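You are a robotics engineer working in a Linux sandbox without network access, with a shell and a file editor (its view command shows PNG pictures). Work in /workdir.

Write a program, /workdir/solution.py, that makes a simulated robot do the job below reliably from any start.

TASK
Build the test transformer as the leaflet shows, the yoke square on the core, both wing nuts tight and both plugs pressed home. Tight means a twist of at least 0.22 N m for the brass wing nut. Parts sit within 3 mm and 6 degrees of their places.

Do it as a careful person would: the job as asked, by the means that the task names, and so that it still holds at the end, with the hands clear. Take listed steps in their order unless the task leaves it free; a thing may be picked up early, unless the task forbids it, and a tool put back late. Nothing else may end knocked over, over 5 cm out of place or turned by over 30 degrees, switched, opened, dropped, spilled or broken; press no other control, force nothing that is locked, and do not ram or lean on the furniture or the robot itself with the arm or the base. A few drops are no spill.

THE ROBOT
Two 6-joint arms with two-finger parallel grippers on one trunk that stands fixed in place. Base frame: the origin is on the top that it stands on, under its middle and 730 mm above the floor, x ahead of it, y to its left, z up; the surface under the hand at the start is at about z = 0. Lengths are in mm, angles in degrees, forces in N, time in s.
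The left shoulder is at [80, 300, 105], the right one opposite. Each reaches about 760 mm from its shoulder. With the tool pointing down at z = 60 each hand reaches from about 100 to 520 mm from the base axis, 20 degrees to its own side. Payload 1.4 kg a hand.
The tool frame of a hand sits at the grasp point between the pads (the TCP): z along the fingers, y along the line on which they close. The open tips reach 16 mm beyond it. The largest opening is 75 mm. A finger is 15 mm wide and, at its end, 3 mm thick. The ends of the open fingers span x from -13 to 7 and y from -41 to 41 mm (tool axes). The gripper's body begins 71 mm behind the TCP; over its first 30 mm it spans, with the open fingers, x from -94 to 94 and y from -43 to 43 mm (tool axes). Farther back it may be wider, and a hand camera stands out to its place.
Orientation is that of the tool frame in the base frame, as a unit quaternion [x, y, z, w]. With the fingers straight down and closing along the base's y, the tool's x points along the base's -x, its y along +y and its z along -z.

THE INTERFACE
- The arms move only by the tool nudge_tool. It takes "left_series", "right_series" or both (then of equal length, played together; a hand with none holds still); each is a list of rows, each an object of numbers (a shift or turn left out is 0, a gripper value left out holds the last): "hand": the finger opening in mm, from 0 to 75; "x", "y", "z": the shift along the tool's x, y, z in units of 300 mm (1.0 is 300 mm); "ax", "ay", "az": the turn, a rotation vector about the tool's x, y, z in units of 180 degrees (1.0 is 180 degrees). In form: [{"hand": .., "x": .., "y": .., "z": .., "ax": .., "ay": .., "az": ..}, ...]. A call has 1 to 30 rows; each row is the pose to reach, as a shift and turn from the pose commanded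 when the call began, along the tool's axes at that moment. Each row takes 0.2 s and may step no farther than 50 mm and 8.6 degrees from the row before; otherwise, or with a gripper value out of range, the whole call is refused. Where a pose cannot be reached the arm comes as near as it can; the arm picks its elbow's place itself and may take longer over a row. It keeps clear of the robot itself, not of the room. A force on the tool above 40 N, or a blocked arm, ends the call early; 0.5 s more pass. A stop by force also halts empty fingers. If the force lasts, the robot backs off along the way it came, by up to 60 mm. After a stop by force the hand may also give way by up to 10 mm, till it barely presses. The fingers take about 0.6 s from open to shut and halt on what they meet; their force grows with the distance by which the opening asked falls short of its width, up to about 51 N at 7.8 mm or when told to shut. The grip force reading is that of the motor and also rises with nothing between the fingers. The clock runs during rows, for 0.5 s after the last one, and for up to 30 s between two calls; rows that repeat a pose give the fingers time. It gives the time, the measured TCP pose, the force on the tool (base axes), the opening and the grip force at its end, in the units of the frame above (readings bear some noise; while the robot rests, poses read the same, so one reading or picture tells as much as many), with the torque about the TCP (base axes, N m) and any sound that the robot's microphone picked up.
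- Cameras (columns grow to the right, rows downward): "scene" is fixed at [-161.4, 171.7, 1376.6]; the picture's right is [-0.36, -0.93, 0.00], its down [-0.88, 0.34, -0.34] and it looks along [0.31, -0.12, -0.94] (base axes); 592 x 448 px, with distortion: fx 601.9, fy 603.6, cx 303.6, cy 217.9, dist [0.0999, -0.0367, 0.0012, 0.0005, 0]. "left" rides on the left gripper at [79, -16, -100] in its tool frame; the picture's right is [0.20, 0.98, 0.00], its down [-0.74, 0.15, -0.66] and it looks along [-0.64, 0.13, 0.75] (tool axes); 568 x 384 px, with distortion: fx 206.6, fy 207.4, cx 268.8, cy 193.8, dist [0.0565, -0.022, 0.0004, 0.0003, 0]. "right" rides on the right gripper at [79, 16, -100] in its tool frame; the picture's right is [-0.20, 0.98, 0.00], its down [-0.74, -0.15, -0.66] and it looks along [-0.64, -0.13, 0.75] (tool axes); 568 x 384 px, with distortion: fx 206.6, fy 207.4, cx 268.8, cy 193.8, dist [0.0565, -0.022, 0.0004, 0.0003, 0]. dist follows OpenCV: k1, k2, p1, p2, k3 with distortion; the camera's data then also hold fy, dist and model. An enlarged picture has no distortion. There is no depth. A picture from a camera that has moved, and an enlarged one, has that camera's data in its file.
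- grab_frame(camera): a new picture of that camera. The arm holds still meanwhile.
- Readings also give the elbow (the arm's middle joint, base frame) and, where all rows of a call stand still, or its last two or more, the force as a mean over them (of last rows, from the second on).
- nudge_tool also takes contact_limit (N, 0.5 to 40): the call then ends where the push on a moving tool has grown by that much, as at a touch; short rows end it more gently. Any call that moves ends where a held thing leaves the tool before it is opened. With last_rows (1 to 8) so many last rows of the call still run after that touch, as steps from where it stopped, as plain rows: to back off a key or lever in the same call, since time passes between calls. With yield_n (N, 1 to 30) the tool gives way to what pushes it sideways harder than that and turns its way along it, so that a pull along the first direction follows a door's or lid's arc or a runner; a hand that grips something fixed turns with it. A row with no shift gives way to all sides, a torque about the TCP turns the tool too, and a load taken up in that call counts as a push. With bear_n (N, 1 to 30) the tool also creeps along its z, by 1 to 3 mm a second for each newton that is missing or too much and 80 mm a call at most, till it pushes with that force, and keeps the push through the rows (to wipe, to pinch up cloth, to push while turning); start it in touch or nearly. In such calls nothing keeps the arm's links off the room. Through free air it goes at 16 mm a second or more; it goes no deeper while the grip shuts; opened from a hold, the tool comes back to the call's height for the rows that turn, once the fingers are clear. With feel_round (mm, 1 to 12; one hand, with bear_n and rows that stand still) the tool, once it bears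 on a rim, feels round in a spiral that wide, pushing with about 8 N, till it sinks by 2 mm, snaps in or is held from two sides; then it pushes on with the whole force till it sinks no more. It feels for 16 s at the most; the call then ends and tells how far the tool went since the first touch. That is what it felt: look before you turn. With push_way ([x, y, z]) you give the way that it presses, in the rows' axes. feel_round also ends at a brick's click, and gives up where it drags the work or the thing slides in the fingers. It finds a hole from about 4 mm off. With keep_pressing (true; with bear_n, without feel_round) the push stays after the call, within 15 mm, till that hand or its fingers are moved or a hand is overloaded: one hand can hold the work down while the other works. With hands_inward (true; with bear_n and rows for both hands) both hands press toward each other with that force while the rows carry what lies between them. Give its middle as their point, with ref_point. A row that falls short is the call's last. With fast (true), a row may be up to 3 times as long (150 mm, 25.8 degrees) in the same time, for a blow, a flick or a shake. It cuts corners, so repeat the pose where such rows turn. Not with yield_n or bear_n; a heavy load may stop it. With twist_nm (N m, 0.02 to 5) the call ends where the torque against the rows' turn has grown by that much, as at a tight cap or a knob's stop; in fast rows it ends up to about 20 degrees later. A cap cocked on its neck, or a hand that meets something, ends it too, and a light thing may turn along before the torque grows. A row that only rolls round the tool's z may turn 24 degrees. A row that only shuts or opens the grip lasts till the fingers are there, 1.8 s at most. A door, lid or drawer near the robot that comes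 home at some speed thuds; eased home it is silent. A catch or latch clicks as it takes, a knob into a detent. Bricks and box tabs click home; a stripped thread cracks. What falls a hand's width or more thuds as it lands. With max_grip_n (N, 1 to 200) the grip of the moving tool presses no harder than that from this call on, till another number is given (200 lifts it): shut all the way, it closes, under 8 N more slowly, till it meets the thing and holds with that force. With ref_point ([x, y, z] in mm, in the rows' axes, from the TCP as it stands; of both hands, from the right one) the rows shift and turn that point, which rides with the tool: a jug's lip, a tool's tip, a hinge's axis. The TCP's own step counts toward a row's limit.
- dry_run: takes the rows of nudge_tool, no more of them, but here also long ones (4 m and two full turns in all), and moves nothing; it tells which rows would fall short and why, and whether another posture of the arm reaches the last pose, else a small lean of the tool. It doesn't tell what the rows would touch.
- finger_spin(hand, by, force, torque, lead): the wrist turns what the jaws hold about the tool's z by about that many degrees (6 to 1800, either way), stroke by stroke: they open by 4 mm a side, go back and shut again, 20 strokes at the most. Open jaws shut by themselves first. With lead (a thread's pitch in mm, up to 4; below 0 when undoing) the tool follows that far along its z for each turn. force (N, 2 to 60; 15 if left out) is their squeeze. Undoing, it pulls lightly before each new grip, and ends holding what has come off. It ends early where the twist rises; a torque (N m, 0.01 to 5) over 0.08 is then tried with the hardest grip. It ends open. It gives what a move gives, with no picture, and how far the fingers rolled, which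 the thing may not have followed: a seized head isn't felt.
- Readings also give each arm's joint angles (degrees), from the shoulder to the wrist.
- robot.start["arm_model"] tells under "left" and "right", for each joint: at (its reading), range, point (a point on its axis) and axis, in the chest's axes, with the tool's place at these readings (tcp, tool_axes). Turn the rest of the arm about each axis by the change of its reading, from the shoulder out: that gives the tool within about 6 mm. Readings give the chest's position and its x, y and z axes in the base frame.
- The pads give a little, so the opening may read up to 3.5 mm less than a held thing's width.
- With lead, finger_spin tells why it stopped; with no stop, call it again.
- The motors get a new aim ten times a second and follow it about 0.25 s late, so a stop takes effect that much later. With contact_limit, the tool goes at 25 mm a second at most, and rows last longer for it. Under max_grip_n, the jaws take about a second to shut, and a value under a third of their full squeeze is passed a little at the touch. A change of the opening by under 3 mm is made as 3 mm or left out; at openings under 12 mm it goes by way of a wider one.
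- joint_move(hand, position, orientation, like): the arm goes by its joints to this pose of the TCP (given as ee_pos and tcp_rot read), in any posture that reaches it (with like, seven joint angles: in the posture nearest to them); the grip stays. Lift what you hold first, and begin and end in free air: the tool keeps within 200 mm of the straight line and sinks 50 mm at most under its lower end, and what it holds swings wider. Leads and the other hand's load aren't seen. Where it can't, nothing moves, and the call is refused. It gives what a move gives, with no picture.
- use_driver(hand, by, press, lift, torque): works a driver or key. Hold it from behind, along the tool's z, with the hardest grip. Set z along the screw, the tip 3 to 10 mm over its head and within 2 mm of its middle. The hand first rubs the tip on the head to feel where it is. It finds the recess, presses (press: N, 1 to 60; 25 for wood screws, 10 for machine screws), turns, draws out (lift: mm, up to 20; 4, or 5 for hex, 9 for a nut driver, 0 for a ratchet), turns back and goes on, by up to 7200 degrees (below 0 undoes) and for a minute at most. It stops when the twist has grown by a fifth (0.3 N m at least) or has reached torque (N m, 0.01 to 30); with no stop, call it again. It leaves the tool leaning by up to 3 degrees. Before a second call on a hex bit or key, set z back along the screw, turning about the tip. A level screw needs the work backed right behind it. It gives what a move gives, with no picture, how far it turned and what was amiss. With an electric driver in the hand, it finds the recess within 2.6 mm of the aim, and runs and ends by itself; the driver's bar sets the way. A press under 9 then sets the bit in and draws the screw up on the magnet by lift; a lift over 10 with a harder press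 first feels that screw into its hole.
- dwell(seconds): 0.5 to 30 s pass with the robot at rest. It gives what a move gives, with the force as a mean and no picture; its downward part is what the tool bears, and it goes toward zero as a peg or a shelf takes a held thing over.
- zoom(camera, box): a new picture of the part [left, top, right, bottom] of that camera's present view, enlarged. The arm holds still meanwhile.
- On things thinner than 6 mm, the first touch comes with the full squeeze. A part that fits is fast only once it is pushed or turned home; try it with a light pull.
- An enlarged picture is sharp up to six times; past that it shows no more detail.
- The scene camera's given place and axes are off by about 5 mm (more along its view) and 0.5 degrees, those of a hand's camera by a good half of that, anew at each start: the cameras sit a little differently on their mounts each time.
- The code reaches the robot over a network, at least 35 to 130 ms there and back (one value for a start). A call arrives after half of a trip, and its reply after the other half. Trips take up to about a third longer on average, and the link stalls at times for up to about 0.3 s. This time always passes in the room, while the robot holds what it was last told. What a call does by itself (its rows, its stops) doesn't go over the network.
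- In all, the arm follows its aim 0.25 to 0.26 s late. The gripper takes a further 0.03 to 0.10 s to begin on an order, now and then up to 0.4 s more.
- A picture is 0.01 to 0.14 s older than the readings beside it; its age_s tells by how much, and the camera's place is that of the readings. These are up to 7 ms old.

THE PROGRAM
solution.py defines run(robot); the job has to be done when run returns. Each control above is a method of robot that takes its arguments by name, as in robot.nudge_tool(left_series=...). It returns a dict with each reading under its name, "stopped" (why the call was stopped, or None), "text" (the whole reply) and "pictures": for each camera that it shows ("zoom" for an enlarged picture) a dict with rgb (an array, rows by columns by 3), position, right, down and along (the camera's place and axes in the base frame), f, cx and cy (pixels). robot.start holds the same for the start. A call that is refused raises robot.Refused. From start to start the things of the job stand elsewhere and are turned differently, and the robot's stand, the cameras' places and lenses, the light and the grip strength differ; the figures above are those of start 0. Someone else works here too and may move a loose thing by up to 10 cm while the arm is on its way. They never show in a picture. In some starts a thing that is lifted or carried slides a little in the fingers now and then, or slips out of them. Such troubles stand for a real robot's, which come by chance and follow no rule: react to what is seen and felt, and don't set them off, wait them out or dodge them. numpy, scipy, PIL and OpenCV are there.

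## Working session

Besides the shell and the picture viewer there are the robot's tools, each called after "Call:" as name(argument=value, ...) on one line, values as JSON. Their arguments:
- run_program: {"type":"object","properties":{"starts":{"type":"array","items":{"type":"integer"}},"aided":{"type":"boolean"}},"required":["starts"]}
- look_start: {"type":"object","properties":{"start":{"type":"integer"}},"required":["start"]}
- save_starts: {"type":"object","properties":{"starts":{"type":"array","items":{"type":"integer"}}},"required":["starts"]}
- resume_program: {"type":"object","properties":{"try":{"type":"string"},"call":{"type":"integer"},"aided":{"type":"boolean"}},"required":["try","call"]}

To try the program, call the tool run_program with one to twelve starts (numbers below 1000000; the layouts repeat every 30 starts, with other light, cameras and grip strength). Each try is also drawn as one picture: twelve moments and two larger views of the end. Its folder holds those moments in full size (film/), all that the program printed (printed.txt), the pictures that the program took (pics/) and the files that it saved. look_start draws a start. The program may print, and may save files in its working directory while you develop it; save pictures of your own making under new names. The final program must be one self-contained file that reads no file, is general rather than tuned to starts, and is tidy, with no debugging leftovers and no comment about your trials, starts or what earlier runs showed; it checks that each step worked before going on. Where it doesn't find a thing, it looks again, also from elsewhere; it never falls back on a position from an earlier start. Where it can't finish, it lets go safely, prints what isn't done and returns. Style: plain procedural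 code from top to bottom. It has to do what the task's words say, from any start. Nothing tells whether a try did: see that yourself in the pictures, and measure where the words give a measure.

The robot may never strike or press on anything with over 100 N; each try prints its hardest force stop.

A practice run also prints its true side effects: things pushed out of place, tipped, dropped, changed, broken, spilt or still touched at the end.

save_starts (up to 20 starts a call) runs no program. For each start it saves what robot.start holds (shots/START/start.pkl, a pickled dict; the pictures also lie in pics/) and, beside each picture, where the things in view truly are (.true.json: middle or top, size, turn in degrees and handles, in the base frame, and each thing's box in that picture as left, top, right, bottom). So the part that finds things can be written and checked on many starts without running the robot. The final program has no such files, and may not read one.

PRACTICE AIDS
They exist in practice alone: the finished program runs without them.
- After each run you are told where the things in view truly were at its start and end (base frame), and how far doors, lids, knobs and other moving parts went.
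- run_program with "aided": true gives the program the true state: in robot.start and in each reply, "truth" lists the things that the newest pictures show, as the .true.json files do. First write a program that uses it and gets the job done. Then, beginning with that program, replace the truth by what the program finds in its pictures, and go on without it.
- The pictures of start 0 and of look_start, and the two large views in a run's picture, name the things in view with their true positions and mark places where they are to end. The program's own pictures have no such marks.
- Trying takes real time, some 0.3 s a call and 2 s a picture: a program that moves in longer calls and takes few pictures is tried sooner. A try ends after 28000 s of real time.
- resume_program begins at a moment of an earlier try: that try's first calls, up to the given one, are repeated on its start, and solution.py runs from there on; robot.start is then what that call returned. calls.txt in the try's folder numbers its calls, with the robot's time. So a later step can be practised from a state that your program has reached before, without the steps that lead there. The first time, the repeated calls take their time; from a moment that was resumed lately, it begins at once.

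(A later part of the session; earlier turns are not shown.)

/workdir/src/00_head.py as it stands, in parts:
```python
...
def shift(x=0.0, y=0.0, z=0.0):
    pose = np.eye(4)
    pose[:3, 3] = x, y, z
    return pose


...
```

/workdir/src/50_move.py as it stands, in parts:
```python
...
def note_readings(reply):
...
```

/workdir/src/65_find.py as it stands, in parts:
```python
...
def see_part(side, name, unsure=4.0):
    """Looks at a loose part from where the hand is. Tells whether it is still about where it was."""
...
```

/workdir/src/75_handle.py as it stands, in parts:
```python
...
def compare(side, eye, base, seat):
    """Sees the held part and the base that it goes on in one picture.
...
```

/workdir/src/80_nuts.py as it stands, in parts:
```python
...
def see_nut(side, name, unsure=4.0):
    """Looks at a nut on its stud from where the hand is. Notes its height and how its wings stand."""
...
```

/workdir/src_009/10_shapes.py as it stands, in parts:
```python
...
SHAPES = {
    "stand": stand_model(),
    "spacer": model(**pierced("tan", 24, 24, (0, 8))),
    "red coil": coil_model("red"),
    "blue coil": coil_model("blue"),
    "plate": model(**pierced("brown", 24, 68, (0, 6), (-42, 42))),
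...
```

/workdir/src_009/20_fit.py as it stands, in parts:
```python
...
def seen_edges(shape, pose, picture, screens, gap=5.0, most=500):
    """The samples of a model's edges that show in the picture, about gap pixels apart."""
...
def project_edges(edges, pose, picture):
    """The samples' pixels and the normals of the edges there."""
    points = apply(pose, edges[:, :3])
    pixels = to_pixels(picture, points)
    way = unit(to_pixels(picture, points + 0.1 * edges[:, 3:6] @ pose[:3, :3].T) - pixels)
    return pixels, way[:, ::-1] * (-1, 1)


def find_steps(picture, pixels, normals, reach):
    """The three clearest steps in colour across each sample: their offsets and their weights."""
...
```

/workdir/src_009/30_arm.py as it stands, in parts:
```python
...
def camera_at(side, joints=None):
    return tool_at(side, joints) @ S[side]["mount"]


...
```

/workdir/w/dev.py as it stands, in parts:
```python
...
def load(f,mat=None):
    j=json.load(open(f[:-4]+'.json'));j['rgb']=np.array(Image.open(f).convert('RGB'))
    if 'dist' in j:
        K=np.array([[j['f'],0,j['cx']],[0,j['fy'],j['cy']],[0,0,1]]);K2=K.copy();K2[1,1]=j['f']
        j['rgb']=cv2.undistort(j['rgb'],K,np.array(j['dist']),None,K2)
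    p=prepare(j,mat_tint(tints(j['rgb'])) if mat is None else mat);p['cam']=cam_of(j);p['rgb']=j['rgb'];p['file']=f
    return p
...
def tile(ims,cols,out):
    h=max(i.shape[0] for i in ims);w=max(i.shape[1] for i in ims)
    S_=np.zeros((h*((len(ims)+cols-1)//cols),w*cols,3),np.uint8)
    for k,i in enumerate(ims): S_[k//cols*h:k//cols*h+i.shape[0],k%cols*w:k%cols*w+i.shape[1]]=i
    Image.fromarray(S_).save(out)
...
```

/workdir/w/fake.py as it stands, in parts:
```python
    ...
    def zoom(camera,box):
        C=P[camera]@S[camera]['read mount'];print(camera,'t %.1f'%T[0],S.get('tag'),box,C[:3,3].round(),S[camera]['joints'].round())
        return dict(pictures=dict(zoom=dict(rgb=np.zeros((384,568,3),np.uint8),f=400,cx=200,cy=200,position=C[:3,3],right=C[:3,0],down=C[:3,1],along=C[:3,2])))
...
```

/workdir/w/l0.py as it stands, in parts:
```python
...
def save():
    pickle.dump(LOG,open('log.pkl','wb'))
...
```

Call:
run_program(starts=[0,8,22,2,5,6])

```text
start 0: the program ran to its end; ended at 152 s after 89 calls; force stops 0; side effects: none; picture: runs/010_start0/film.png
truly, at the start (base frame, mm): fibre spacer middle [270.0, 175.0, 14.0], turned -90.0 degrees; red coil middle [358.0, 192.0, 35.0], turned -65.0 degrees; fibre spacer middle [319.0, -221.0, 14.0], turned 92.0 degrees; blue coil middle [422.0, -224.0, 35.0], turned 139.0 degrees; insulating plate middle [280.0, 335.0, 25.0], turned -90.0 degrees; iron yoke middle [380.0, 335.0, 23.0], turned -86.0 degrees; clamp bar middle [455.0, 270.0, 26.0], turned -90.0 degrees; brass wing nut middle [327.0, -280.0, 18.0], turned 179.0 degrees; brass wing nut middle [270.0, -340.0, 20.0], turned -60.0 degrees; bridging plug middle [415.0, -301.0, 17.0], turned -35.0 degrees; lamp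 plug middle [492.0, -114.0, 17.0], turned 30.0 degrees; black measuring lead middle [461.0, 472.0, 2.0]; yellow measuring lead middle [462.0, -472.0, 2.0]; transformer leaflet middle [645.0, 228.0, 133.0], turned -90.0 degrees; red measuring lead middle [461.0, 525.0, 2.0]; blue measuring lead middle [461.0, -525.0, 2.0]
truly, at the end (base frame, mm): fibre spacer middle [270.0, 175.0, 14.0], turned -90.0 degrees; red coil middle [358.0, 192.0, 35.0], turned -65.0 degrees; fibre spacer middle [319.0, -221.0, 14.0], turned 92.0 degrees; insulating plate middle [280.0, 335.0, 25.0], turned -90.0 degrees; iron yoke middle [380.0, 335.0, 23.0], turned -86.0 degrees; clamp bar middle [455.0, 270.0, 26.0], turned -90.0 degrees; brass wing nut middle [324.0, -280.0, 17.0], turned 179.0 degrees; brass wing nut middle [345.0, -90.0, 170.0], turned -171.0 degrees; lamp plug middle [492.0, -114.0, 17.0], turned 30.0 degrees; transformer stand middle [345.0, 0.0, 89.0], turned -90.0 degrees; transformer kit board middle [365.0, 0.0, 13.0], turned -90.0 degrees; blue antistatic t-shirt middle [635.0, -117.0, 49.0], its own corners (two of the hem, then the upper outer ends) [[543.0, -126.0, 10.0], [645.0, -98.0, 7.0], [554.0, -246.0, 17.0], [567.0, -58.0, 6.0]], the middle of its top edge [743.0, -149.0, 10.0], 12% lying open; black measuring lead middle [461.0, 472.0, 2.0]; red measuring lead middle [461.0, 525.0, 2.0]; washing basket middle [643.0, -140.0, 60.0], turned -90.0 degrees; black test plug middle [592.0, 458.0, 7.0], turned -90.0 degrees
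5]
pull z read 5.77 seen [  0.12  -0.11   5.2   -0.11   1.05 -59.34] ex [-3.68 -2.94 -2.45  0.75 -1.22  0.34]
  80.3 compare first nut met 0.78 like 0.70 seen 0.89 n 162
  80.3 compare stand met 0.89 like 0.00 seen 0.01 n 131
      base seen off [-0.98  0.21  0.42 -0.06  0.07 -0.04]
back z read 5.45 seen [  0.33  -0.25   5.02  -0.15   1.07 -59.26] ex [-4.66 -2.69 -5.77  0.68 -1.5   0.34]
SNAP released 51 t 84.3
crank tilt 14 [30.57  6.05 -5.68 73.48 -1.92 80.14]
  87.0 nut on stud met 0.86 like 0.88 seen 1.00 n 182
   nut at [ -0.49 -91.27 157.44] axis [0. 0. 1.] yaw 151
   cranked r 9.2 lag 25 z 3.2 [-4.5 -2.2 -0.2]
  94.5 nut on stud met 0.88 like 0.89 seen 1.00 n 187
   nut at [ -0.95 -90.65 160.42] axis [-0.01 -0.    1.  ] yaw 149
   cranked r 11.9 lag 20 z 0.7 [-4.4 -1.9 -3.1]
 102.1 nut on stud met 0.88 like 0.89 seen 1.00 n 180
   nut at [ -0.34 -91.05 158.39] axis [-0.01  0.    1.  ] yaw 140
   cranked r 8.8 lag 33 z 3.5 [-7.3 -4.  -3.6]
 111.4 nut on stud met 0.91 like 0.90 seen 1.00 n 180
   nut at [ -0.35 -91.33 157.96] axis [-0.  0.  1.] yaw 137
   cranked r 9.4 lag -166 z 3.2 [-6.8 -6.9 -1.5]
 120.8 nut on stud met 0.88 like 0.90 seen 1.00 n 184
   nut at [ -0.64 -91.12 158.73] axis [-0.    0.01  1.  ] yaw 127
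SNAP cranked 69 t 120.8
 120.8 nut on stud met 0.88 like 0.89 seen 1.00 n 181
   nut at [ -0.41 -91.3  158.08] axis [-0.01  0.    1.  ] yaw 127
tighten tilt 12 [ 46.24   7.67  -5.92  74.25  -5.38 -84.11] [-0.77 -0.61 -0.21]
width 33.8
twist 0.1 angle -0.3 [-1.11 -0.19 -0.66  0.1  -0.28 -0.06] [0.   0.01 0.02] 0
twist 0.2 angle -0.7 [-1.12 -0.53 -0.57  0.19 -0.27 -0.11] [-0.23  0.24  0.06] 0
twist 0.3 angle -1.5 [ 2.17  2.99  3.68 -0.78  0.9  -0.39] [-0.19  0.18  0.06] 0
twist 0.3 angle -2.3 [ 3.91  5.91  5.45 -1.55  1.47 -0.63] [-0.21  0.3   0.05] 0
twist 0.4 angle -3.8 [ 2.13  4.61  3.77 -1.23  0.87 -0.52] [-0.04  0.01  0.11] 0
twist 0.4 angle -5.5 [ 1.99  4.26  3.5  -1.14  0.8  -0.47] [-0.01 -0.01  0.06] 0
twist 0.5 angle -7.4 [ 3.81  5.15  4.99 -1.4   1.35 -0.61] [-0.1   0.3   0.07] 0
twist 0.6 angle -10.4 [ 4.15  4.86  5.13 -1.39  1.41 -0.52] [0.01 0.13 0.07] 0
twist 0.8 angle -14.4 [ 3.74  4.06  4.39 -1.22  1.21 -0.5 ] [-0.12  0.13  0.04] 0
twist 1.0 angle -19.9 [ 3.52  4.81  4.7  -1.42  1.19 -0.55] [-0.04  0.2   0.09] 0
twist 1.3 angle -27.1 [ 3.11  4.08  4.08 -1.26  1.01 -0.53] [0.14 0.06 0.04] 0
 151.8 nut on stud met 0.85 like 0.91 seen 0.99 n 186
   nut at [  0.2  -89.48 158.07] axis [0.01 0.01 1.  ] yaw 99
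SNAP end 89 t 151.8

start 8: the program ran to its end; ended at 61 s after 27 calls; force stops 0; side effects: none; picture: runs/010_start8/film.png
truly, at the start (base frame, mm): fibre spacer middle [259.0, 201.0, 14.0], turned 154.0 degrees; red coil middle [371.0, 157.0, 35.0], turned -83.0 degrees; fibre spacer middle [271.0, -212.0, 14.0], turned -172.0 degrees; blue coil middle [391.0, -153.0, 35.0], turned -91.0 degrees; insulating plate middle [280.0, 335.0, 25.0], turned -90.0 degrees; iron yoke middle [374.0, 318.0, 23.0], turned -128.0 degrees; clamp bar middle [455.0, 270.0, 26.0], turned -90.0 degrees; brass wing nut middle [395.0, -226.0, 18.0], turned 176.0 degrees; brass wing nut middle [270.0, -340.0, 20.0], turned -60.0 degrees; bridging plug middle [312.0, -303.0, 17.0], turned -59.0 degrees; lamp plug middle [391.0, -427.0, 17.0], turned 52.0 degrees; black measuring lead middle [461.0, 472.0, 2.0]; yellow measuring lead middle [462.0, -472.0, 2.0]; transformer leaflet middle [645.0, 228.0, 133.0], turned -90.0 degrees; red measuring lead middle [461.0, 525.0, 2.0]; blue measuring lead middle [461.0, -525.0, 2.0]
truly, at the end (base frame, mm): fibre spacer middle [259.0, 201.0, 14.0], turned 154.0 degrees; red coil middle [371.0, 157.0, 35.0], turned -83.0 degrees; fibre spacer middle [271.0, -212.0, 14.0], turned -172.0 degrees; blue coil middle [391.0, -153.0, 35.0], turned -91.0 degrees; insulating plate middle [280.0, 335.0, 25.0], turned -90.0 degrees; iron yoke middle [374.0, 318.0, 23.0], turned -128.0 degrees; clamp bar middle [455.0, 270.0, 26.0], turned -90.0 degrees; brass wing nut middle [395.0, -226.0, 18.0], turned 176.0 degrees; brass wing nut middle [270.0, -340.0, 20.0], turned -60.0 degrees; bridging plug middle [312.0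, -303.0, 17.0], turned -59.0 degrees; lamp plug middle [391.0, -427.0, 17.0], turned 52.0 degrees; yellow measuring lead middle [462.0, -472.0, 2.0]; blue measuring lead middle [461.0, -525.0, 2.0]; yellow test plug middle [592.0, -458.0, 7.0], turned -90.0 degrees; black measuring lead middle [461.0, 472.0, 2.0]; transformer stand middle [345.0, 0.0, 89.0], turned -90.0 degrees
(np.int64(0), np.int64(0))
tips right 0.85 [0.9 0.  0.5]
   4.4 stand met 0.84 like 0.70 seen 0.88 n 577
   6.9 stand met 0.84 like 0.64 seen 0.85 n 571
   9.8 stand met 0.77 like 0.60 seen 0.49 n 488
  26.1 search blue coil met 0.92 like 0.86 seen 0.83 n 158
  26.1 search holder met 1.00 like 0.91 seen 0.85 n 143
  26.1 search second spacer met 0.99 like 0.83 seen 0.99 n 176
  26.1 search lamp plug met 0.91 like 0.90 seen 1.00 n 78
  26.1 search bridging plug met 0.87 like 0.66 seen 1.00 n 46
  26.1 search first nut met 0.95 like 0.85 seen 1.00 n 61
  26.1 search second nut met 0.87 like 0.78 seen 1.00 n 55
SNAP surveyed 22 t 26.1
PLAN first nut right True tilt 30 34 call 22
  59.3 see first nut met 0.60 like 0.78 seen 1.00 n 188
  61.2 see first nut met 0.54 like 0.76 seen 1.00 n 246
lost first nut
Traceback (most recent call last):
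  File "solution.py", line 1695, in run
    if key==(0,0): nut_test(0 if lamp is not None and lamp[1,3]>-200 else 1)
                   ~~~~~~~~^^^^^^^^^^^^^^^^^^^^^^^^^^^^^^^^^^^^^^^^^^^^^^^^^
  File "solution.py", line 1605, in nut_test
    side,goal=take(name,np.array([stand_pose()@shift(0,-90,166)@q for q in Q(30)]),2);arm=S[side]
    ^^^^^^^^^
TypeError: cannot unpack non-iterable NoneType object
SNAP end 27 t 61.2

start 22: the program ran to its end; ended at 151 s after 89 calls; force stops 0; side effects: none; picture: runs/010_start22/film.png
truly, at the start (base frame, mm): fibre spacer middle [270.0, 75.0, 14.0], turned -90.0 degrees; red coil middle [358.0, 92.0, 35.0], turned -65.0 degrees; fibre spacer middle [258.0, -301.0, 14.0], turned 93.0 degrees; blue coil middle [357.0, -292.0, 35.0], turned -110.0 degrees; insulating plate middle [280.0, 235.0, 25.0], turned -90.0 degrees; iron yoke middle [380.0, 235.0, 23.0], turned -86.0 degrees; clamp bar middle [455.0, 170.0, 26.0], turned -90.0 degrees; brass wing nut middle [270.0, -370.0, 20.0], turned -120.0 degrees; brass wing nut middle [314.0, -386.0, 18.0], turned 66.0 degrees; bridging plug middle [405.0, -411.0, 17.0], turned -170.0 degrees; lamp plug middle [427.0, -461.0, 17.0], turned -64.0 degrees; black measuring lead middle [461.0, 372.0, 2.0]; red measuring lead middle [461.0, 425.0, 2.0]; transformer stand middle [345.0, -100.0, 89.0], turned -90.0 degrees; transformer kit board middle [365.0, -100.0, 13.0], turned -90.0 degrees; black test plug middle [592.0, 358.0, 7.0], turned -90.0 degrees
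truly, at the end (base frame, mm): fibre spacer middle [270.0, 75.0, 14.0], turned -90.0 degrees; red coil middle [358.0, 92.0, 35.0], turned -65.0 degrees; fibre spacer middle [258.0, -301.0, 14.0], turned 93.0 degrees; blue coil middle [357.0, -292.0, 35.0], turned -110.0 degrees; insulating plate middle [280.0, 235.0, 25.0], turned -90.0 degrees; iron yoke middle [380.0, 235.0, 23.0], turned -86.0 degrees; clamp bar middle [455.0, 170.0, 26.0], turned -90.0 degrees; brass wing nut middle [345.0, -190.0, 169.0], turned 63.0 degrees; brass wing nut middle [315.0, -383.0, 17.0], turned 66.0 degrees; bridging plug middle [405.0, -412.0, 17.0], turned -169.0 degrees; lamp plug middle [427.0, -461.0, 17.0], turned -64.0 degrees; transformer stand middle [345.0, -100.0, 89.0], turned -90.0 degrees; transformer kit board middle [365.0, -100.0, 13.0], turned -90.0 degrees; blue antistatic t-shirt middle [635.0, -217.0, 49.0], its own corners (two of the hem, then the upper outer ends) [[543.0, -226.0, 10.0], [645.0, -198.0, 7.0], [554.0, -346.0, 17.0], [567.0, -158.0, 6.0]], the middle of its top edge [743.0, -249.0, 10.0], 12% lying open; red measuring lead middle [461.0, 425.0, 2.0]; black measuring lead middle [461.0, 372.0, 2.0]
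 z read 4.81 seen [  0.72  -0.54   4.68   0.22   1.12 -59.62] ex [-5.5   0.19 -2.77 -0.01 -1.67  0.11]
  81.5 compare first nut met 0.76 like 0.61 seen 0.88 n 157
  81.5 compare stand met 0.91 like 0.00 seen 0.01 n 128
      base seen off [ 1.39  0.08  0.45  0.09 -0.09 -0.06]
back z read 4.71 seen [  0.75  -0.54   4.69   0.23   1.01 -59.61] ex [-2.36  1.45 -2.9  -0.29 -0.66 -0.07]
SNAP released 51 t 85.6
crank tilt 16 [ 30.09  -3.96   5.75  74.17  -2.12 -82.07]
  90.5 nut on stud met 0.80 like 0.85 seen 1.00 n 176
   nut at [ -0.78 -88.82 159.56] axis [0.   0.01 1.  ] yaw 150
   cranked r 15.6 lag -8 z 0.5 [-0.8  1.1  0.4]
  97.8 nut on stud met 0.79 like 0.90 seen 1.00 n 180
   nut at [ -0.78 -88.5  158.61] axis [0.01 0.01 1.  ] yaw 106
   cranked r 13.9 lag -2 z 0.2 [-3.5 -0.3 -2.3]
 105.1 nut on stud met 0.82 like 0.87 seen 1.00 n 186
   nut at [ -0.87 -88.54 158.9 ] axis [0.01 0.   1.  ] yaw 95
   cranked r 15.2 lag -11 z 0.5 [0.6 0.2 1.7]
 114.3 nut on stud met 0.83 like 0.89 seen 1.00 n 187
   nut at [ -0.94 -88.43 158.66] axis [0.01 0.   1.  ] yaw 66
   cranked r 1.4 lag -110 z 3.5 [-4.8  2.6  5.9]
 123.7 nut on stud met 0.83 like 0.87 seen 1.00 n 173
   nut at [ -0.64 -88.33 158.55] axis [0.   0.01 1.  ] yaw 2
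SNAP cranked 69 t 123.7
 123.7 nut on stud met 0.85 like 0.88 seen 1.00 n 174
   nut at [ -0.77 -88.71 159.13] axis [0.01 0.01 1.  ] yaw -179
tighten tilt 16 [18.02  4.12 -2.89 74.65  1.12 15.35] [-0.04  0.99  0.09]
width 33.2
twist 0.1 angle -0.1 [-2.03 -0.82 -1.83  0.28 -0.59 -0.1 ] [-0.24 -0.12  0.03] 0
twist 0.2 angle -0.9 [-4.2  -0.97 -3.22  0.41 -1.18 -0.17] [-0.37 -0.16  0.12] 0
twist 0.3 angle -2.3 [-4.5  -1.01 -3.44  0.4  -1.28 -0.17] [-0.27 -0.08  0.07] 0
twist 0.3 angle -3.6 [-5.46 -1.24 -4.25  0.5  -1.56 -0.21] [-0.29 -0.08  0.09] 0
twist 0.4 angle -5.6 [-4.63 -1.47 -3.65  0.52 -1.33 -0.16] [-0.32 -0.09  0.07] 0
twist 0.4 angle -7.3 [-7.04 -1.92 -5.62  0.71 -2.02 -0.23] [-0.34 -0.04  0.1 ] 0
twist 0.5 angle -9.8 [-4.07 -1.29 -3.2   0.43 -1.19 -0.18] [-0.31  0.11  0.11] 0
twist 0.6 angle -12.4 [-5.19 -1.79 -4.17  0.59 -1.52 -0.23] [-0.49  0.03  0.12] 0
twist 0.8 angle -16.4 [-4.17 -2.78 -3.78  0.77 -1.29 -0.15] [-0.39  0.01  0.11] 0
twist 1.0 angle -21.5 [-0.53 -1.65 -0.58  0.39 -0.23 -0.13] [-0.58  0.33  0.07] 0
twist 1.3 angle -28.4 [ 1.8  -1.11  1.61  0.09  0.39 -0.16] [-0.4   0.13  0.12] 0
 151.0 nut on stud met 0.87 like 0.91 seen 1.00 n 188
   nut at [  0.4  -92.09 157.82] axis [-0.01  0.01  1.  ] yaw 153
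SNAP end 89 t 151.0

start 2: the program ran to its end; ended at 84 s after 42 calls; force stops 0; side effects: none; picture: runs/010_start2/film.png
truly, at the start (base frame, mm): fibre spacer middle [259.0, 255.0, 14.0], turned 76.0 degrees; red coil middle [358.0, 242.0, 35.0], turned -65.0 degrees; fibre spacer middle [264.0, -165.0, 14.0], turned 126.0 degrees; blue coil middle [357.0, -142.0, 35.0], turned -110.0 degrees; insulating plate middle [280.0, 385.0, 25.0], turned -90.0 degrees; iron yoke middle [380.0, 385.0, 23.0], turned -86.0 degrees; clamp bar middle [455.0, 320.0, 26.0], turned -90.0 degrees; brass wing nut middle [332.0, -220.0, 18.0], turned -143.0 degrees; brass wing nut middle [335.0, -291.0, 18.0], turned -99.0 degrees; bridging plug middle [430.0, -271.0, 17.0], turned 12.0 degrees; lamp plug middle [423.0, -374.0, 17.0], turned -119.0 degrees; yellow measuring lead middle [462.0, -422.0, 2.0]; blue measuring lead middle [461.0, -475.0, 2.0]; transformer leaflet middle [645.0, 278.0, 133.0], turned -90.0 degrees; yellow test plug middle [592.0, -408.0, 7.0], turned -90.0 degrees; black measuring lead middle [461.0, 522.0, 2.0]
truly, at the end (base frame, mm): fibre spacer middle [259.0, 255.0, 14.0], turned 76.0 degrees; red coil middle [358.0, 242.0, 35.0], turned -65.0 degrees; fibre spacer middle [264.0, -165.0, 14.0], turned 126.0 degrees; blue coil middle [337.0, 8.0, 79.0], turned -90.0 degrees; insulating plate middle [280.0, 385.0, 25.0], turned -90.0 degrees; iron yoke middle [380.0, 385.0, 23.0], turned -86.0 degrees; clamp bar middle [455.0, 320.0, 26.0], turned -90.0 degrees; brass wing nut middle [330.0, -222.0, 17.0], turned -143.0 degrees; brass wing nut middle [334.0, -293.0, 17.0], turned -99.0 degrees; bridging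 plug middle [430.0, -271.0, 17.0], turned 12.0 degrees; lamp plug middle [423.0, -374.0, 17.0], turned -118.0 degrees; yellow measuring lead middle [462.0, -422.0, 2.0]; blue measuring lead middle [461.0, -475.0, 2.0]; yellow test plug middle [592.0, -408.0, 7.0], turned -90.0 degrees; yellow test plug middle [592.0, -436.0, 7.0], turned -90.0 degrees; blue test plug middle [592.0, -461.0, 7.0], turned -90.0 degrees
(np.int64(0), np.int64(1))
tips right 0.93 [-1.  -0.7 -3.4]
   3.9 stand met 0.92 like 0.73 seen 0.91 n 567
   6.5 stand met 0.91 like 0.66 seen 0.81 n 555
   9.0 stand met 0.88 like 0.59 seen 0.53 n 503
  25.7 search blue coil met 0.86 like 0.86 seen 0.91 n 238
  25.7 search holder met 1.00 like 0.82 seen 0.86 n 129
  25.7 search second spacer met 1.00 like 0.82 seen 1.00 n 121
  25.7 search lamp plug met 0.91 like 0.92 seen 1.00 n 79
  25.7 search bridging plug met 0.94 like 0.85 seen 0.81 n 34
  25.7 search first nut met 0.88 like 0.74 seen 1.00 n 49
  25.7 search second nut met 0.86 like 0.83 seen 1.00 n 58
SNAP surveyed 22 t 25.7
PLAN blue coil right True tilt 60 56 call 22
  56.6 see blue coil met 0.80 like 0.87 seen 0.58 n 342
  58.5 see blue coil met 0.75 like 0.75 seen 1.00 n 485
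   at part [-0.17 -0.28 -0.26 -0.04 -0.11  0.11] 0.3
   closed blue coil 55.4 of 56
  63.4 held blue coil met 0.76 like 0.90 seen 1.00 n 228
   moved in hand [-1.8 -0.1 -1.4  0.9 -3.6  0. ]
  68.0 held blue coil met 0.79 like 0.86 seen 1.00 n 228
   moved in hand [-0.  -0.  -0.1  0.  -0.1  0. ]
  68.0 stand met 0.88 like 0.12 seen 0.01 n 291
  68.0 compare blue coil met 0.76 like 0.87 seen 1.00 n 150
  68.0 compare stand met 0.90 like 0.22 seen 0.02 n 273
      base seen off [ 0.68  0.    0.5   0.05 -0.22  0.06]
   dab 0 miss [ 5.38  1.6  81.03 -0.05  0.27  0.56] entry 66
  71.6 compare blue coil met 0.77 like 0.87 seen 1.00 n 150
  71.6 compare stand met 0.89 like 0.37 seen 0.05 n 345
      base seen off [ 1.07 -0.17  0.83  0.1  -0.43  0.03]
   dab 1 miss [-0.17  0.1  59.91 -0.21  0.39  0.26] entry 66
   borne 4.5 [-1.66 -1.5  -1.23]
SNAP coil on 40 t 78.3
PLAN bridging plug right True tilt 65 32 call 40
  84.2 see bridging plug met 0.55 like 0.62 seen 1.00 n 157
lost bridging plug
Traceback (most recent call last):
  File "solution.py", line 1698, in run
    elif key==(0,1): plug_test(0)
                     ~~~~~~~~~^^^
  File "solution.py", line 1655, in plug_test
    side,goal=take(name,np.array([P[cn]['pose']@shift(-36.1,0,58)@q for q in Q(180)]),8);arm=S[side]
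    ^^^^^^^^^
TypeError: cannot unpack non-iterable NoneType object
SNAP end 42 t 84.2

start 5: the program ran to its end; ended at 117 s after 69 calls; force stops 0; side effects: core lamp is still touched; picture: runs/010_start5/film.png
truly, at the start (base frame, mm): fibre spacer middle [270.0, 125.0, 14.0], turned -90.0 degrees; red coil middle [358.0, 142.0, 35.0], turned -65.0 degrees; fibre spacer middle [344.0, -246.0, 14.0], turned 175.0 degrees; blue coil middle [422.0, -263.0, 35.0], turned -20.0 degrees; insulating plate middle [280.0, 285.0, 25.0], turned -90.0 degrees; iron yoke middle [380.0, 285.0, 23.0], turned -86.0 degrees; clamp bar middle [455.0, 220.0, 26.0], turned -90.0 degrees; brass wing nut middle [414.0, -387.0, 18.0], turned -24.0 degrees; brass wing nut middle [267.0, -305.0, 18.0], turned -118.0 degrees; bridging plug middle [319.0, -398.0, 17.0], turned 129.0 degrees; lamp plug middle [422.0, -460.0, 17.0], turned 123.0 degrees; black measuring lead middle [461.0, 422.0, 2.0]; red measuring lead middle [461.0, 475.0, 2.0]; black test plug middle [592.0, 408.0, 7.0], turned -90.0 degrees; yellow measuring lead middle [462.0, -522.0, 2.0]; transformer stand middle [345.0, -50.0, 89.0], turned -90.0 degrees
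truly, at the end (base frame, mm): fibre spacer middle [270.0, 125.0, 14.0], turned -90.0 degrees; red coil middle [358.0, 142.0, 35.0], turned -65.0 degrees; fibre spacer middle [344.0, -246.0, 14.0], turned 175.0 degrees; blue coil middle [337.0, -92.0, 79.0], turned -90.0 degrees; insulating plate middle [280.0, 285.0, 25.0], turned -90.0 degrees; iron yoke middle [380.0, 285.0, 23.0], turned -86.0 degrees; clamp bar middle [455.0, 220.0, 26.0], turned -90.0 degrees; brass wing nut middle [417.0, -388.0, 17.0], turned -24.0 degrees; brass wing nut middle [268.0, -302.0, 17.0], turned -118.0 degrees; bridging plug middle [319.0, -398.0, 17.0], turned 129.0 degrees; lamp plug middle [309.0, -92.0, 125.0], turned 90.0 degrees; transformer stand middle [345.0, -50.0, 89.0], turned -90.0 degrees; transformer kit board middle [365.0, -50.0, 13.0], turned -90.0 degrees; black measuring lead middle [461.0, 422.0, 2.0]; red measuring lead middle [461.0, 475.0, 2.0]; blue antistatic t-shirt middle [635.0, -167.0, 49.0], its own corners (two of the hem, then the upper outer ends) [[543.0, -176.0, 10.0], [645.0, -148.0, 7.0], [554.0, -296.0, 17.0], [567.0, -108.0, 6.0]], the middle of its top edge [743.0, -199.0, 10.0], 12% lying open
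ved in hand [-0.  -0.   0.3 -0.   0.1  0. ]
  66.3 stand met 0.78 like 0.30 seen 0.03 n 331
  66.3 compare blue coil met 0.79 like 0.85 seen 1.00 n 262
  66.3 compare stand met 0.88 like 0.32 seen 0.04 n 297
      base seen off [-0.13 -0.07 -1.34 -0.01  0.14 -0.08]
   dab 0 miss [-1.23 -2.24 77.6  -0.14 -0.08  0.56] entry 66
  69.5 compare blue coil met 0.74 like 0.86 seen 1.00 n 219
  69.5 compare stand met 0.85 like 0.42 seen 0.06 n 351
      base seen off [-0.22  1.26 -1.58  0.09  0.15  0.04]
   dab 1 miss [ 0.11  0.36 61.65  0.13 -0.    0.03] entry 66
   borne 4.5 [-0.38 -0.82 -1.12]
SNAP coil on 40 t 76.1
PLAN lamp plug right False tilt 5 32 call 40
  81.1 see lamp plug met 0.86 like 0.94 seen 1.00 n 164
  83.0 see lamp plug met 0.91 like 0.93 seen 1.00 n 205
   at part [ 0.91 -0.26 -0.38  0.1   0.2  -0.03] 0.3
   closed lamp plug 31.2 of 32
  87.5 held lamp plug met 0.96 like 0.91 seen 0.93 n 163
   moved in hand [-0.3 -0.1 -0.8  0.3  0.4  0.1]
  92.0 held lamp plug met 0.98 like 0.92 seen 0.92 n 164
   moved in hand [ 0.   0.  -0.1  0.1 -0.3 -0.1]
   borne 1.0 [-0.54  0.6   2.05]
PLAN lamp plug right True tilt 65 32 call 54
  99.4 see lamp plug met 0.92 like 0.94 seen 1.00 n 178
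 101.1 see lamp plug met 0.95 like 0.95 seen 1.00 n 221
   at part [-0.06  0.16 -1.61 -0.09 -0.36 -0.01] 1.4
   closed lamp plug 31.2 of 32
 105.7 held lamp plug met 0.87 like 0.93 seen 0.93 n 182
   moved in hand [ 0.4 -0.1  0.1 -0.1  0.1 -0. ]
 113.5 held lamp plug met 0.79 like 0.74 seen 0.93 n 180
   moved in hand [-0.  -0.1  0.1  0.2 -0.5  0.2]
 113.5 stand met 0.89 like 0.55 seen 0.13 n 470
SNAP over sockets 66 t 113.5
 113.5 compare lamp plug met 0.73 like 0.57 seen 0.93 n 137
 113.5 compare blue coil met 0.75 like 0.86 seen 0.37 n 234
      base seen off [-0.94  0.19 -1.02 -0.07  0.08 -0.35]
   dab 0 miss [ 1.25  0.05 28.52 -0.26 -1.22  0.07] entry 15
 116.7 compare lamp plug met 0.69 like 0.35 seen 0.93 n 137
Traceback (most recent call last):
  File "solution.py", line 1699, in run
    else: plug_test(3 if lamp is not None and lamp[0,3]>450 else 1)
          ~~~~~~~~~^^^^^^^^^^^^^^^^^^^^^^^^^^^^^^^^^^^^^^^^^^^^^^^^
  File "solution.py", line 1663, in plug_test
    z=miss_of(held_pose(side),place)[2]
      ~~~~~~~^^^^^^^^^^^^^^^^^^^^^^^
  File "solution.py", line 83, in miss_of
    return np.r_[(pose - place)[:3, 3], to_six(pose @ inv(place))[3:]]
                  ~~~~~^~~~~~~
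TypeError: unsupported operand type(s) for -: 'float' and 'NoneType'
SNAP end 69 t 116.7

start 6: the program ran to its end; ended at 3 s after 3 calls; force stops 0; side effects: none; picture: runs/010_start6/film.png
truly, at the start (base frame, mm): fibre spacer middle [270.0, 125.0, 14.0], turned -90.0 degrees; red coil middle [384.0, 150.0, 35.0], turned 174.0 degrees; fibre spacer middle [270.0, -225.0, 14.0], turned -90.0 degrees; blue coil middle [367.0, -266.0, 35.0], turned -6.0 degrees; insulating plate middle [280.0, 285.0, 25.0], turned -90.0 degrees; iron yoke middle [380.0, 285.0, 23.0], turned -86.0 degrees; clamp bar middle [455.0, 220.0, 26.0], turned -90.0 degrees; brass wing nut middle [401.0, -190.0, 18.0], turned -165.0 degrees; brass wing nut middle [331.0, -348.0, 18.0], turned 103.0 degrees; bridging plug middle [413.0, -400.0, 17.0], turned -117.0 degrees; lamp plug middle [472.0, -369.0, 17.0], turned 14.0 degrees; black measuring lead middle [461.0, 422.0, 2.0]; red measuring lead middle [461.0, 475.0, 2.0]; black test plug middle [592.0, 408.0, 7.0], turned -90.0 degrees; yellow measuring lead middle [462.0, -522.0, 2.0]; transformer stand middle [345.0, -50.0, 89.0], turned -90.0 degrees
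truly, at the end (base frame, mm): fibre spacer middle [270.0, 125.0, 14.0], turned -90.0 degrees; red coil middle [384.0, 150.0, 35.0], turned 174.0 degrees; fibre spacer middle [270.0, -225.0, 14.0], turned -90.0 degrees; blue coil middle [367.0, -266.0, 35.0], turned -6.0 degrees; insulating plate middle [280.0, 285.0, 25.0], turned -90.0 degrees; iron yoke middle [380.0, 285.0, 23.0], turned -86.0 degrees; clamp bar middle [455.0, 220.0, 26.0], turned -90.0 degrees; brass wing nut middle [401.0, -190.0, 18.0], turned -165.0 degrees; brass wing nut middle [331.0, -348.0, 18.0], turned 103.0 degrees; bridging plug middle [413.0, -400.0, 17.0], turned -117.0 degrees; lamp plug middle [472.0, -369.0, 17.0], turned 14.0 degrees; black measuring lead middle [461.0, 422.0, 2.0]; red measuring lead middle [461.0, 475.0, 2.0]; black test plug middle [592.0, 408.0, 7.0], turned -90.0 degrees; yellow measuring lead middle [462.0, -522.0, 2.0]; transformer stand middle [345.0, -50.0, 89.0], turned -90.0 degrees
Traceback (most recent call last):
  File "solution.py", line 1681, in run
    assert spot_stand()
           ~~~~~~~~~~^^
AssertionError
SNAP end 3 t 0.0
```

```bash
cd /workdir && for s in 0 22; do sed -n '/SNAP surveyed/,/SNAP released/p' runs/010_start$s/printed.txt | grep -v "base seen\|compare" | cut -c1-150; done; grep -n zoom runs/010_start0/calls.txt | awk '{printf "%s ", $1}'
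```

```text
SNAP surveyed 22 t 27.9
PLAN first nut right True tilt 20 34 call 22
  55.1 see first nut met 0.90 like 0.91 seen 1.00 n 172
  57.0 see first nut met 0.77 like 0.93 seen 1.00 n 247
   at part [-0.07 -0.06  0.17 -0.24  0.24  0.26] -0.1
   closed first nut 32.8 of 34
  62.3 held first nut met 0.79 like 0.67 seen 0.89 n 208
   moved in hand [-0.7 -0.4 -0.1 -0.   2.5  0.2]
  66.5 held first nut met 0.82 like 0.62 seen 0.89 n 208
   moved in hand [-0.1  0.   0.2 -0.1  0.1  0.1]
  66.5 stand met 0.91 like 0.63 seen 0.78 n 545
SNAP over stud 33 t 66.5
   dab 0 miss [ 1.65  0.99 27.85  0.02  0.16 -0.18] entry 14
   dab 1 miss [ 1.49  0.42  7.37 -0.21  0.02  0.27] entry 14
press 2 z read 5.61 seen [ 0.98  0.36  5.38 -0.73  1.11  0.34] ex [-5.63 -3.71 -5.87  1.15 -1.61 -0.01]
press 4 z read 5.23 seen [ 1.05  0.43  5.35 -0.64  1.11  0.43] ex [-6.47 -3.4  -9.    1.12 -1.92 -0.08]
SNAP pressed 40 t 72.6
turn 30 z read 5.09 seen [  1.12  -0.1    5.34  -0.32   1.04 -28.67] ex [ 2.72  5.02  1.19 -1.33  1.12 -0.53]
turn 60 z read 5.17 seen [  0.53  -0.37   4.84  -0.01   1.24 -59.33] ex [ 2.63  5.73  1.25 -1.4   1.02 -0.6 ]
pull z read 5.77 seen [  0.12  -0.11   5.2   -0.11   1.05 -59.34] ex [-3.68 -2.94 -2.45  0.75 -1.22  0.34]
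back z read 5.45 seen [  0.33  -0.25   5.02  -0.15   1.07 -59.26] ex [-4.66 -2.69 -5.77  0.68 -1.5   0.34]
SNAP released 51 t 84.3
SNAP surveyed 22 t 26.6
PLAN first nut right True tilt 20 34 call 22
  56.1 see first nut met 0.84 like 0.92 seen 1.00 n 177
  58.2 see first nut met 0.72 like 0.93 seen 1.00 n 252
   at part [ 0.01  0.81 -0.35  0.05  0.13 -0.06] 0.3
   closed first nut 32.8 of 34
  63.6 held first nut met 0.76 like 0.72 seen 0.89 n 200
   moved in hand [-1.1 -0.3  0.2 -0.5  1.3 -0.1]
  67.1 held first nut met 0.76 like 0.48 seen 0.90 n 214
   moved in hand [-0.2  0.   0.2  0.3  0.4  0.1]
  67.1 stand met 0.86 like 0.68 seen 0.85 n 553
SNAP over stud 33 t 67.1
   dab 0 miss [ 0.31 -0.15 27.51 -0.61  0.29 -0.26] entry 14
   dab 1 miss [ 0.93  0.84  7.75 -0.19  0.43 -0.06] entry 14
press 2 z read 5.67 seen [ 1.24  0.38  6.05 -0.01 -0.07 -0.12] ex [-6.52 -3.41 -6.55  0.97 -1.95  0.02]
press 4 z read 4.48 seen [ 1.33  0.52  5.17 -0.51  1.04 -0.12] ex [-4.52 -2.44 -6.79  0.66 -1.26 -0.  ]
SNAP pressed 40 t 73.8
turn 30 z read 4.70 seen [  1.65  -0.18   4.97  -0.13   0.99 -29.63] ex [ 1.25  2.33 -1.1  -0.55  0.53 -0.25]
turn 60 z read 4.43 seen [  0.98  -0.72   4.43   0.     1.2  -59.7 ] ex [ 3.73  4.81  1.31 -1.05  1.33 -0.51]
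pull z read 4.81 seen [  0.72  -0.54   4.68   0.22   1.12 -59.62] ex [-5.5   0.19 -2.77 -0.01 -1.67  0.11]
back z read 4.71 seen [  0.75  -0.54   4.69   0.23   1.01 -59.61] ex [-2.36  1.45 -2.9  -0.29 -0.66 -0.07]
SNAP released 51 t 85.6
1:1 3:3 4:4 5:5 7:7 9:9 11:11 13:13 15:15 17:17 19:19 21:21 24:24 26:26 30:30 32:32 33:33 34:34 36:36 38:38 40:40 42:42 44:44 46:46 48:48 53:53 57:57 61:61 65:65 69:69 70:70 89:89 
```

```bash
cd /workdir && cat > w/show.py <<'E'
import sys,glob,pickle
from PIL import Image,ImageDraw
cols=int(sys.argv[1]);ims=[]
for a in sys.argv[2:]:
    if not a.lstrip('-').isdigit():
        run='runs/'+a;L=pickle.load(open(run+'/log.pkl','rb'));fs=sorted(glob.glob(run+'/pics/*zoom.png'));Z=[i+1 for i,e in enumerate(L) if e['name']=='zoom'];name=a;continue
    i=int(a);k=i if i<0 else next(k for k,z in enumerate(Z) if z>=i)
    w=1278//cols;h=w*384//568
    im=Image.open(fs[k]).convert('RGB').resize((w,h));ImageDraw.Draw(im).text((3,3),name+' '+str(Z[k]),fill=(255,0,255));ims.append(im)
S=Image.new('RGB',(w*cols,h*((len(ims)+cols-1)//cols)))
for k,im in enumerate(ims): S.paste(im,(k%cols*w,k//cols*h))
S.save('/workdir/w/a.png')
E
python3 w/show.py 3 010_start0 34 38 53 010_start8 -2 -1 010_start2 -1 010_start5 -2 -1 010_start6 1
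```

```text
(no output)
```

View /workdir/w/a.png

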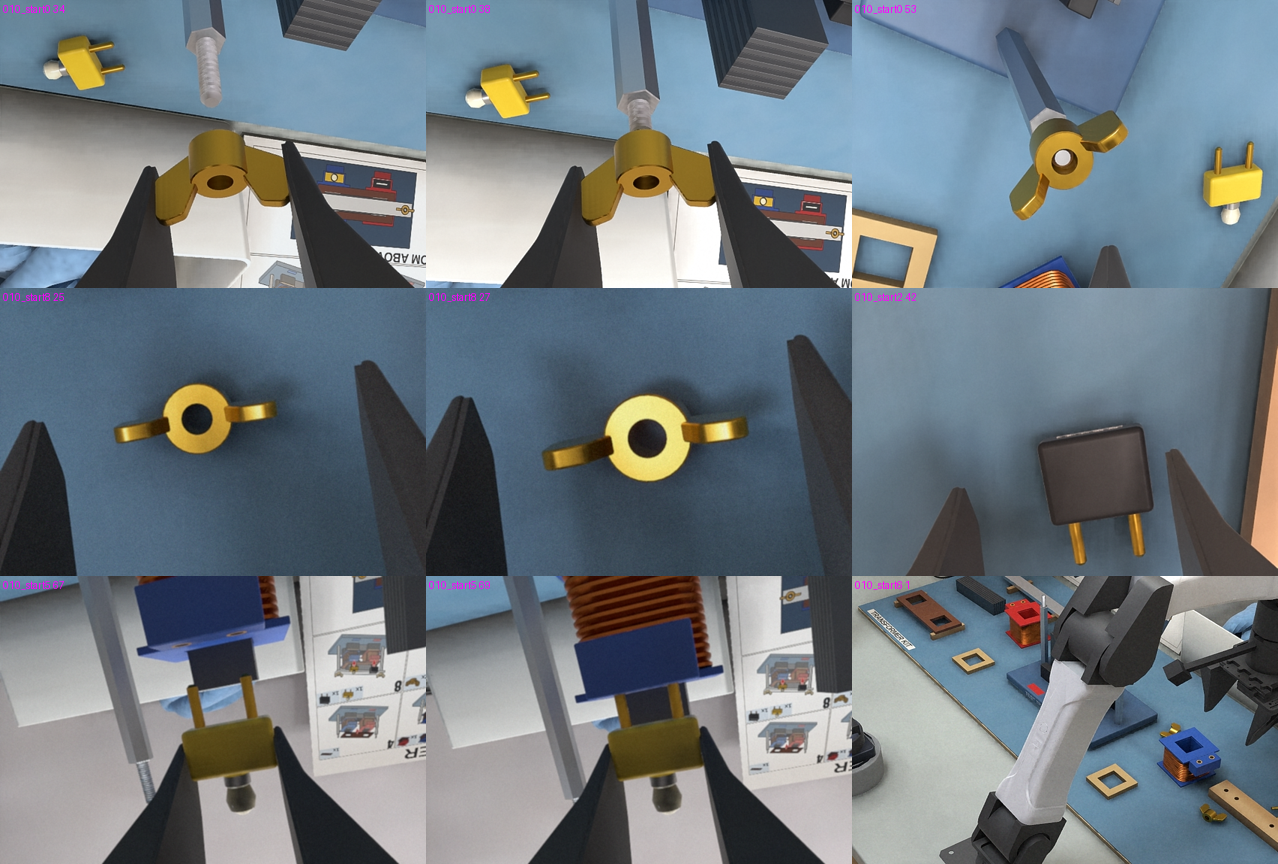

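```bash
cd /workdir && cat > w/rp.py <<'E'
import sys; sys.path.insert(0,'/workdir/w')
import dev
from dev import *
import types
def state(run,call):
    """the latest snapshot at or before call"""
    ks=sorted(int(f.split('_')[-1][:-4]) for f in glob.glob(f'/workdir/runs/{run}/state_*.pkl'));k=max(x for x in ks if x<=call)
    S.clear();S.update(pickle.load(open(f'/workdir/runs/{run}/state_{k}.pkl','rb')))
    for p in S['parts'].values(): p['shape']=SHAPES[p['kind']]
    return k
_L={}
def log(run):
    if run not in _L: _L[run]=pickle.load(open(f'/workdir/runs/{run}/log.pkl','rb'))
    return _L[run]
def shot(run,call):
    L=log(run);Z=[i+1 for i,e in enumerate(L) if e['name']=='zoom'];k=next(k for k,z in enumerate(Z) if z>=call);call=Z[k]
    f=sorted(glob.glob(f'/workdir/runs/{run}/pics/*zoom.png'))[k];s=dict(L[call-1]['pics']['zoom'],rgb=np.array(Image.open(f).convert('RGB')))
    last=[e['reply'] for e in L[:call] if 'left_ee_pos' in e['reply']]
    if last and 'left' in S: note_readings(last[-1])
    return s,L[call-1]['args']['camera']
def feed(run,call):
    """the next zoom gives this picture"""
    s,side=shot(run,call);S['robot']=types.SimpleNamespace(zoom=lambda **k:dict(pictures=dict(zoom=s)));return s,side
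FITS=[]
_match=dev.match
def spy(shape,pose,picture,screens,*a,**k):
    f=_match(shape,pose,picture,screens,*a,**k);FITS.append((shape,f,picture,screens,pose));return f
dev.match=spy
def draw(fits,s,scale=1):
    im=cv2.resize(s['rgb'],None,fx=scale,fy=scale,interpolation=cv2.INTER_CUBIC).copy()
    for shape,f,pic,screens,_ in fits:
        e=seen_edges(shape,f['pose'],pic,screens,gap=4,most=3000)
        if not len(e): continue
        px,n=project_edges(e,f['pose'],pic);pl,cl=find_steps(pic,px,n,2)
        for u,o in zip(px,np.abs(pl).min(1)<1): cv2.circle(im,tuple(((u+.5)*scale*8-4).astype(int)),7,(0,255,0) if o else (255,0,255),-1,cv2.LINE_AA,3)
    return im
E
cat > w/t11.py <<'E'
from rp import *
ims=[]
state('010_start8',22);s,side=feed('010_start8',25);FITS.clear();see_part(side,'first nut',5.);ims.append(draw(FITS,s));print(S['parts']['first nut']['pose'],camera_at(side)@FITS[0][1]['pose'])
state('010_start2',40);s,side=feed('010_start2',42);FITS.clear();print(S['parts']['bridging plug']['pose']);see_part(side,'bridging plug',5.);ims.append(draw(FITS,s));print(camera_at(side)@FITS[0][1]['pose'])
state('010_start0',40);s,side=feed('010_start0',38);FITS.clear();compare(side,side,'stand',shift(0,-90,154));ims.append(draw(FITS,s))
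state('010_start0',51);s,side=feed('010_start0',53);FITS.clear();see_nut(side,'first nut');ims.append(draw(FITS[:1],s))
tile(ims,2,'/workdir/w/a.png')
E
cd w && python3 t11.py
```

```text
  59.3 see first nut met 0.60 like 0.78 seen 1.00 n 188
[[   0.86   -0.51   -0.    283.06]
 [   0.51    0.86   -0.   -336.25]
 [   0.     -0.      1.      7.92]
 [   0.      0.      0.      1.  ]] [[   0.86   -0.51   -0.    283.06]
 [   0.51    0.86   -0.   -336.25]
 [   0.     -0.      1.      7.92]
 [   0.      0.      0.      1.  ]]
[[   0.     -0.98   -0.22  434.24]
 [   0.01   -0.22    0.98 -294.94]
 [  -1.     -0.      0.01   17.19]
 [   0.      0.      0.      1.  ]]
  84.2 see bridging plug met 0.55 like 0.62 seen 1.00 n 157
[[   0.     -0.98   -0.2   426.41]
 [   0.01   -0.2     0.98 -291.73]
 [  -1.     -0.      0.01   17.86]
 [   0.      0.      0.      1.  ]]
  71.3 compare first nut met 0.81 like 0.73 seen 0.88 n 159
  71.3 compare stand met 0.96 like 0.31 seen 0.10 n 285
      base seen off [-0.14 -0.13  0.2   0.    0.12 -0.01]
  87.0 nut on stud met 0.86 like 0.88 seen 1.00 n 182
   nut at [ -0.49 -91.27 157.44] axis [0. 0. 1.] yaw 151
```

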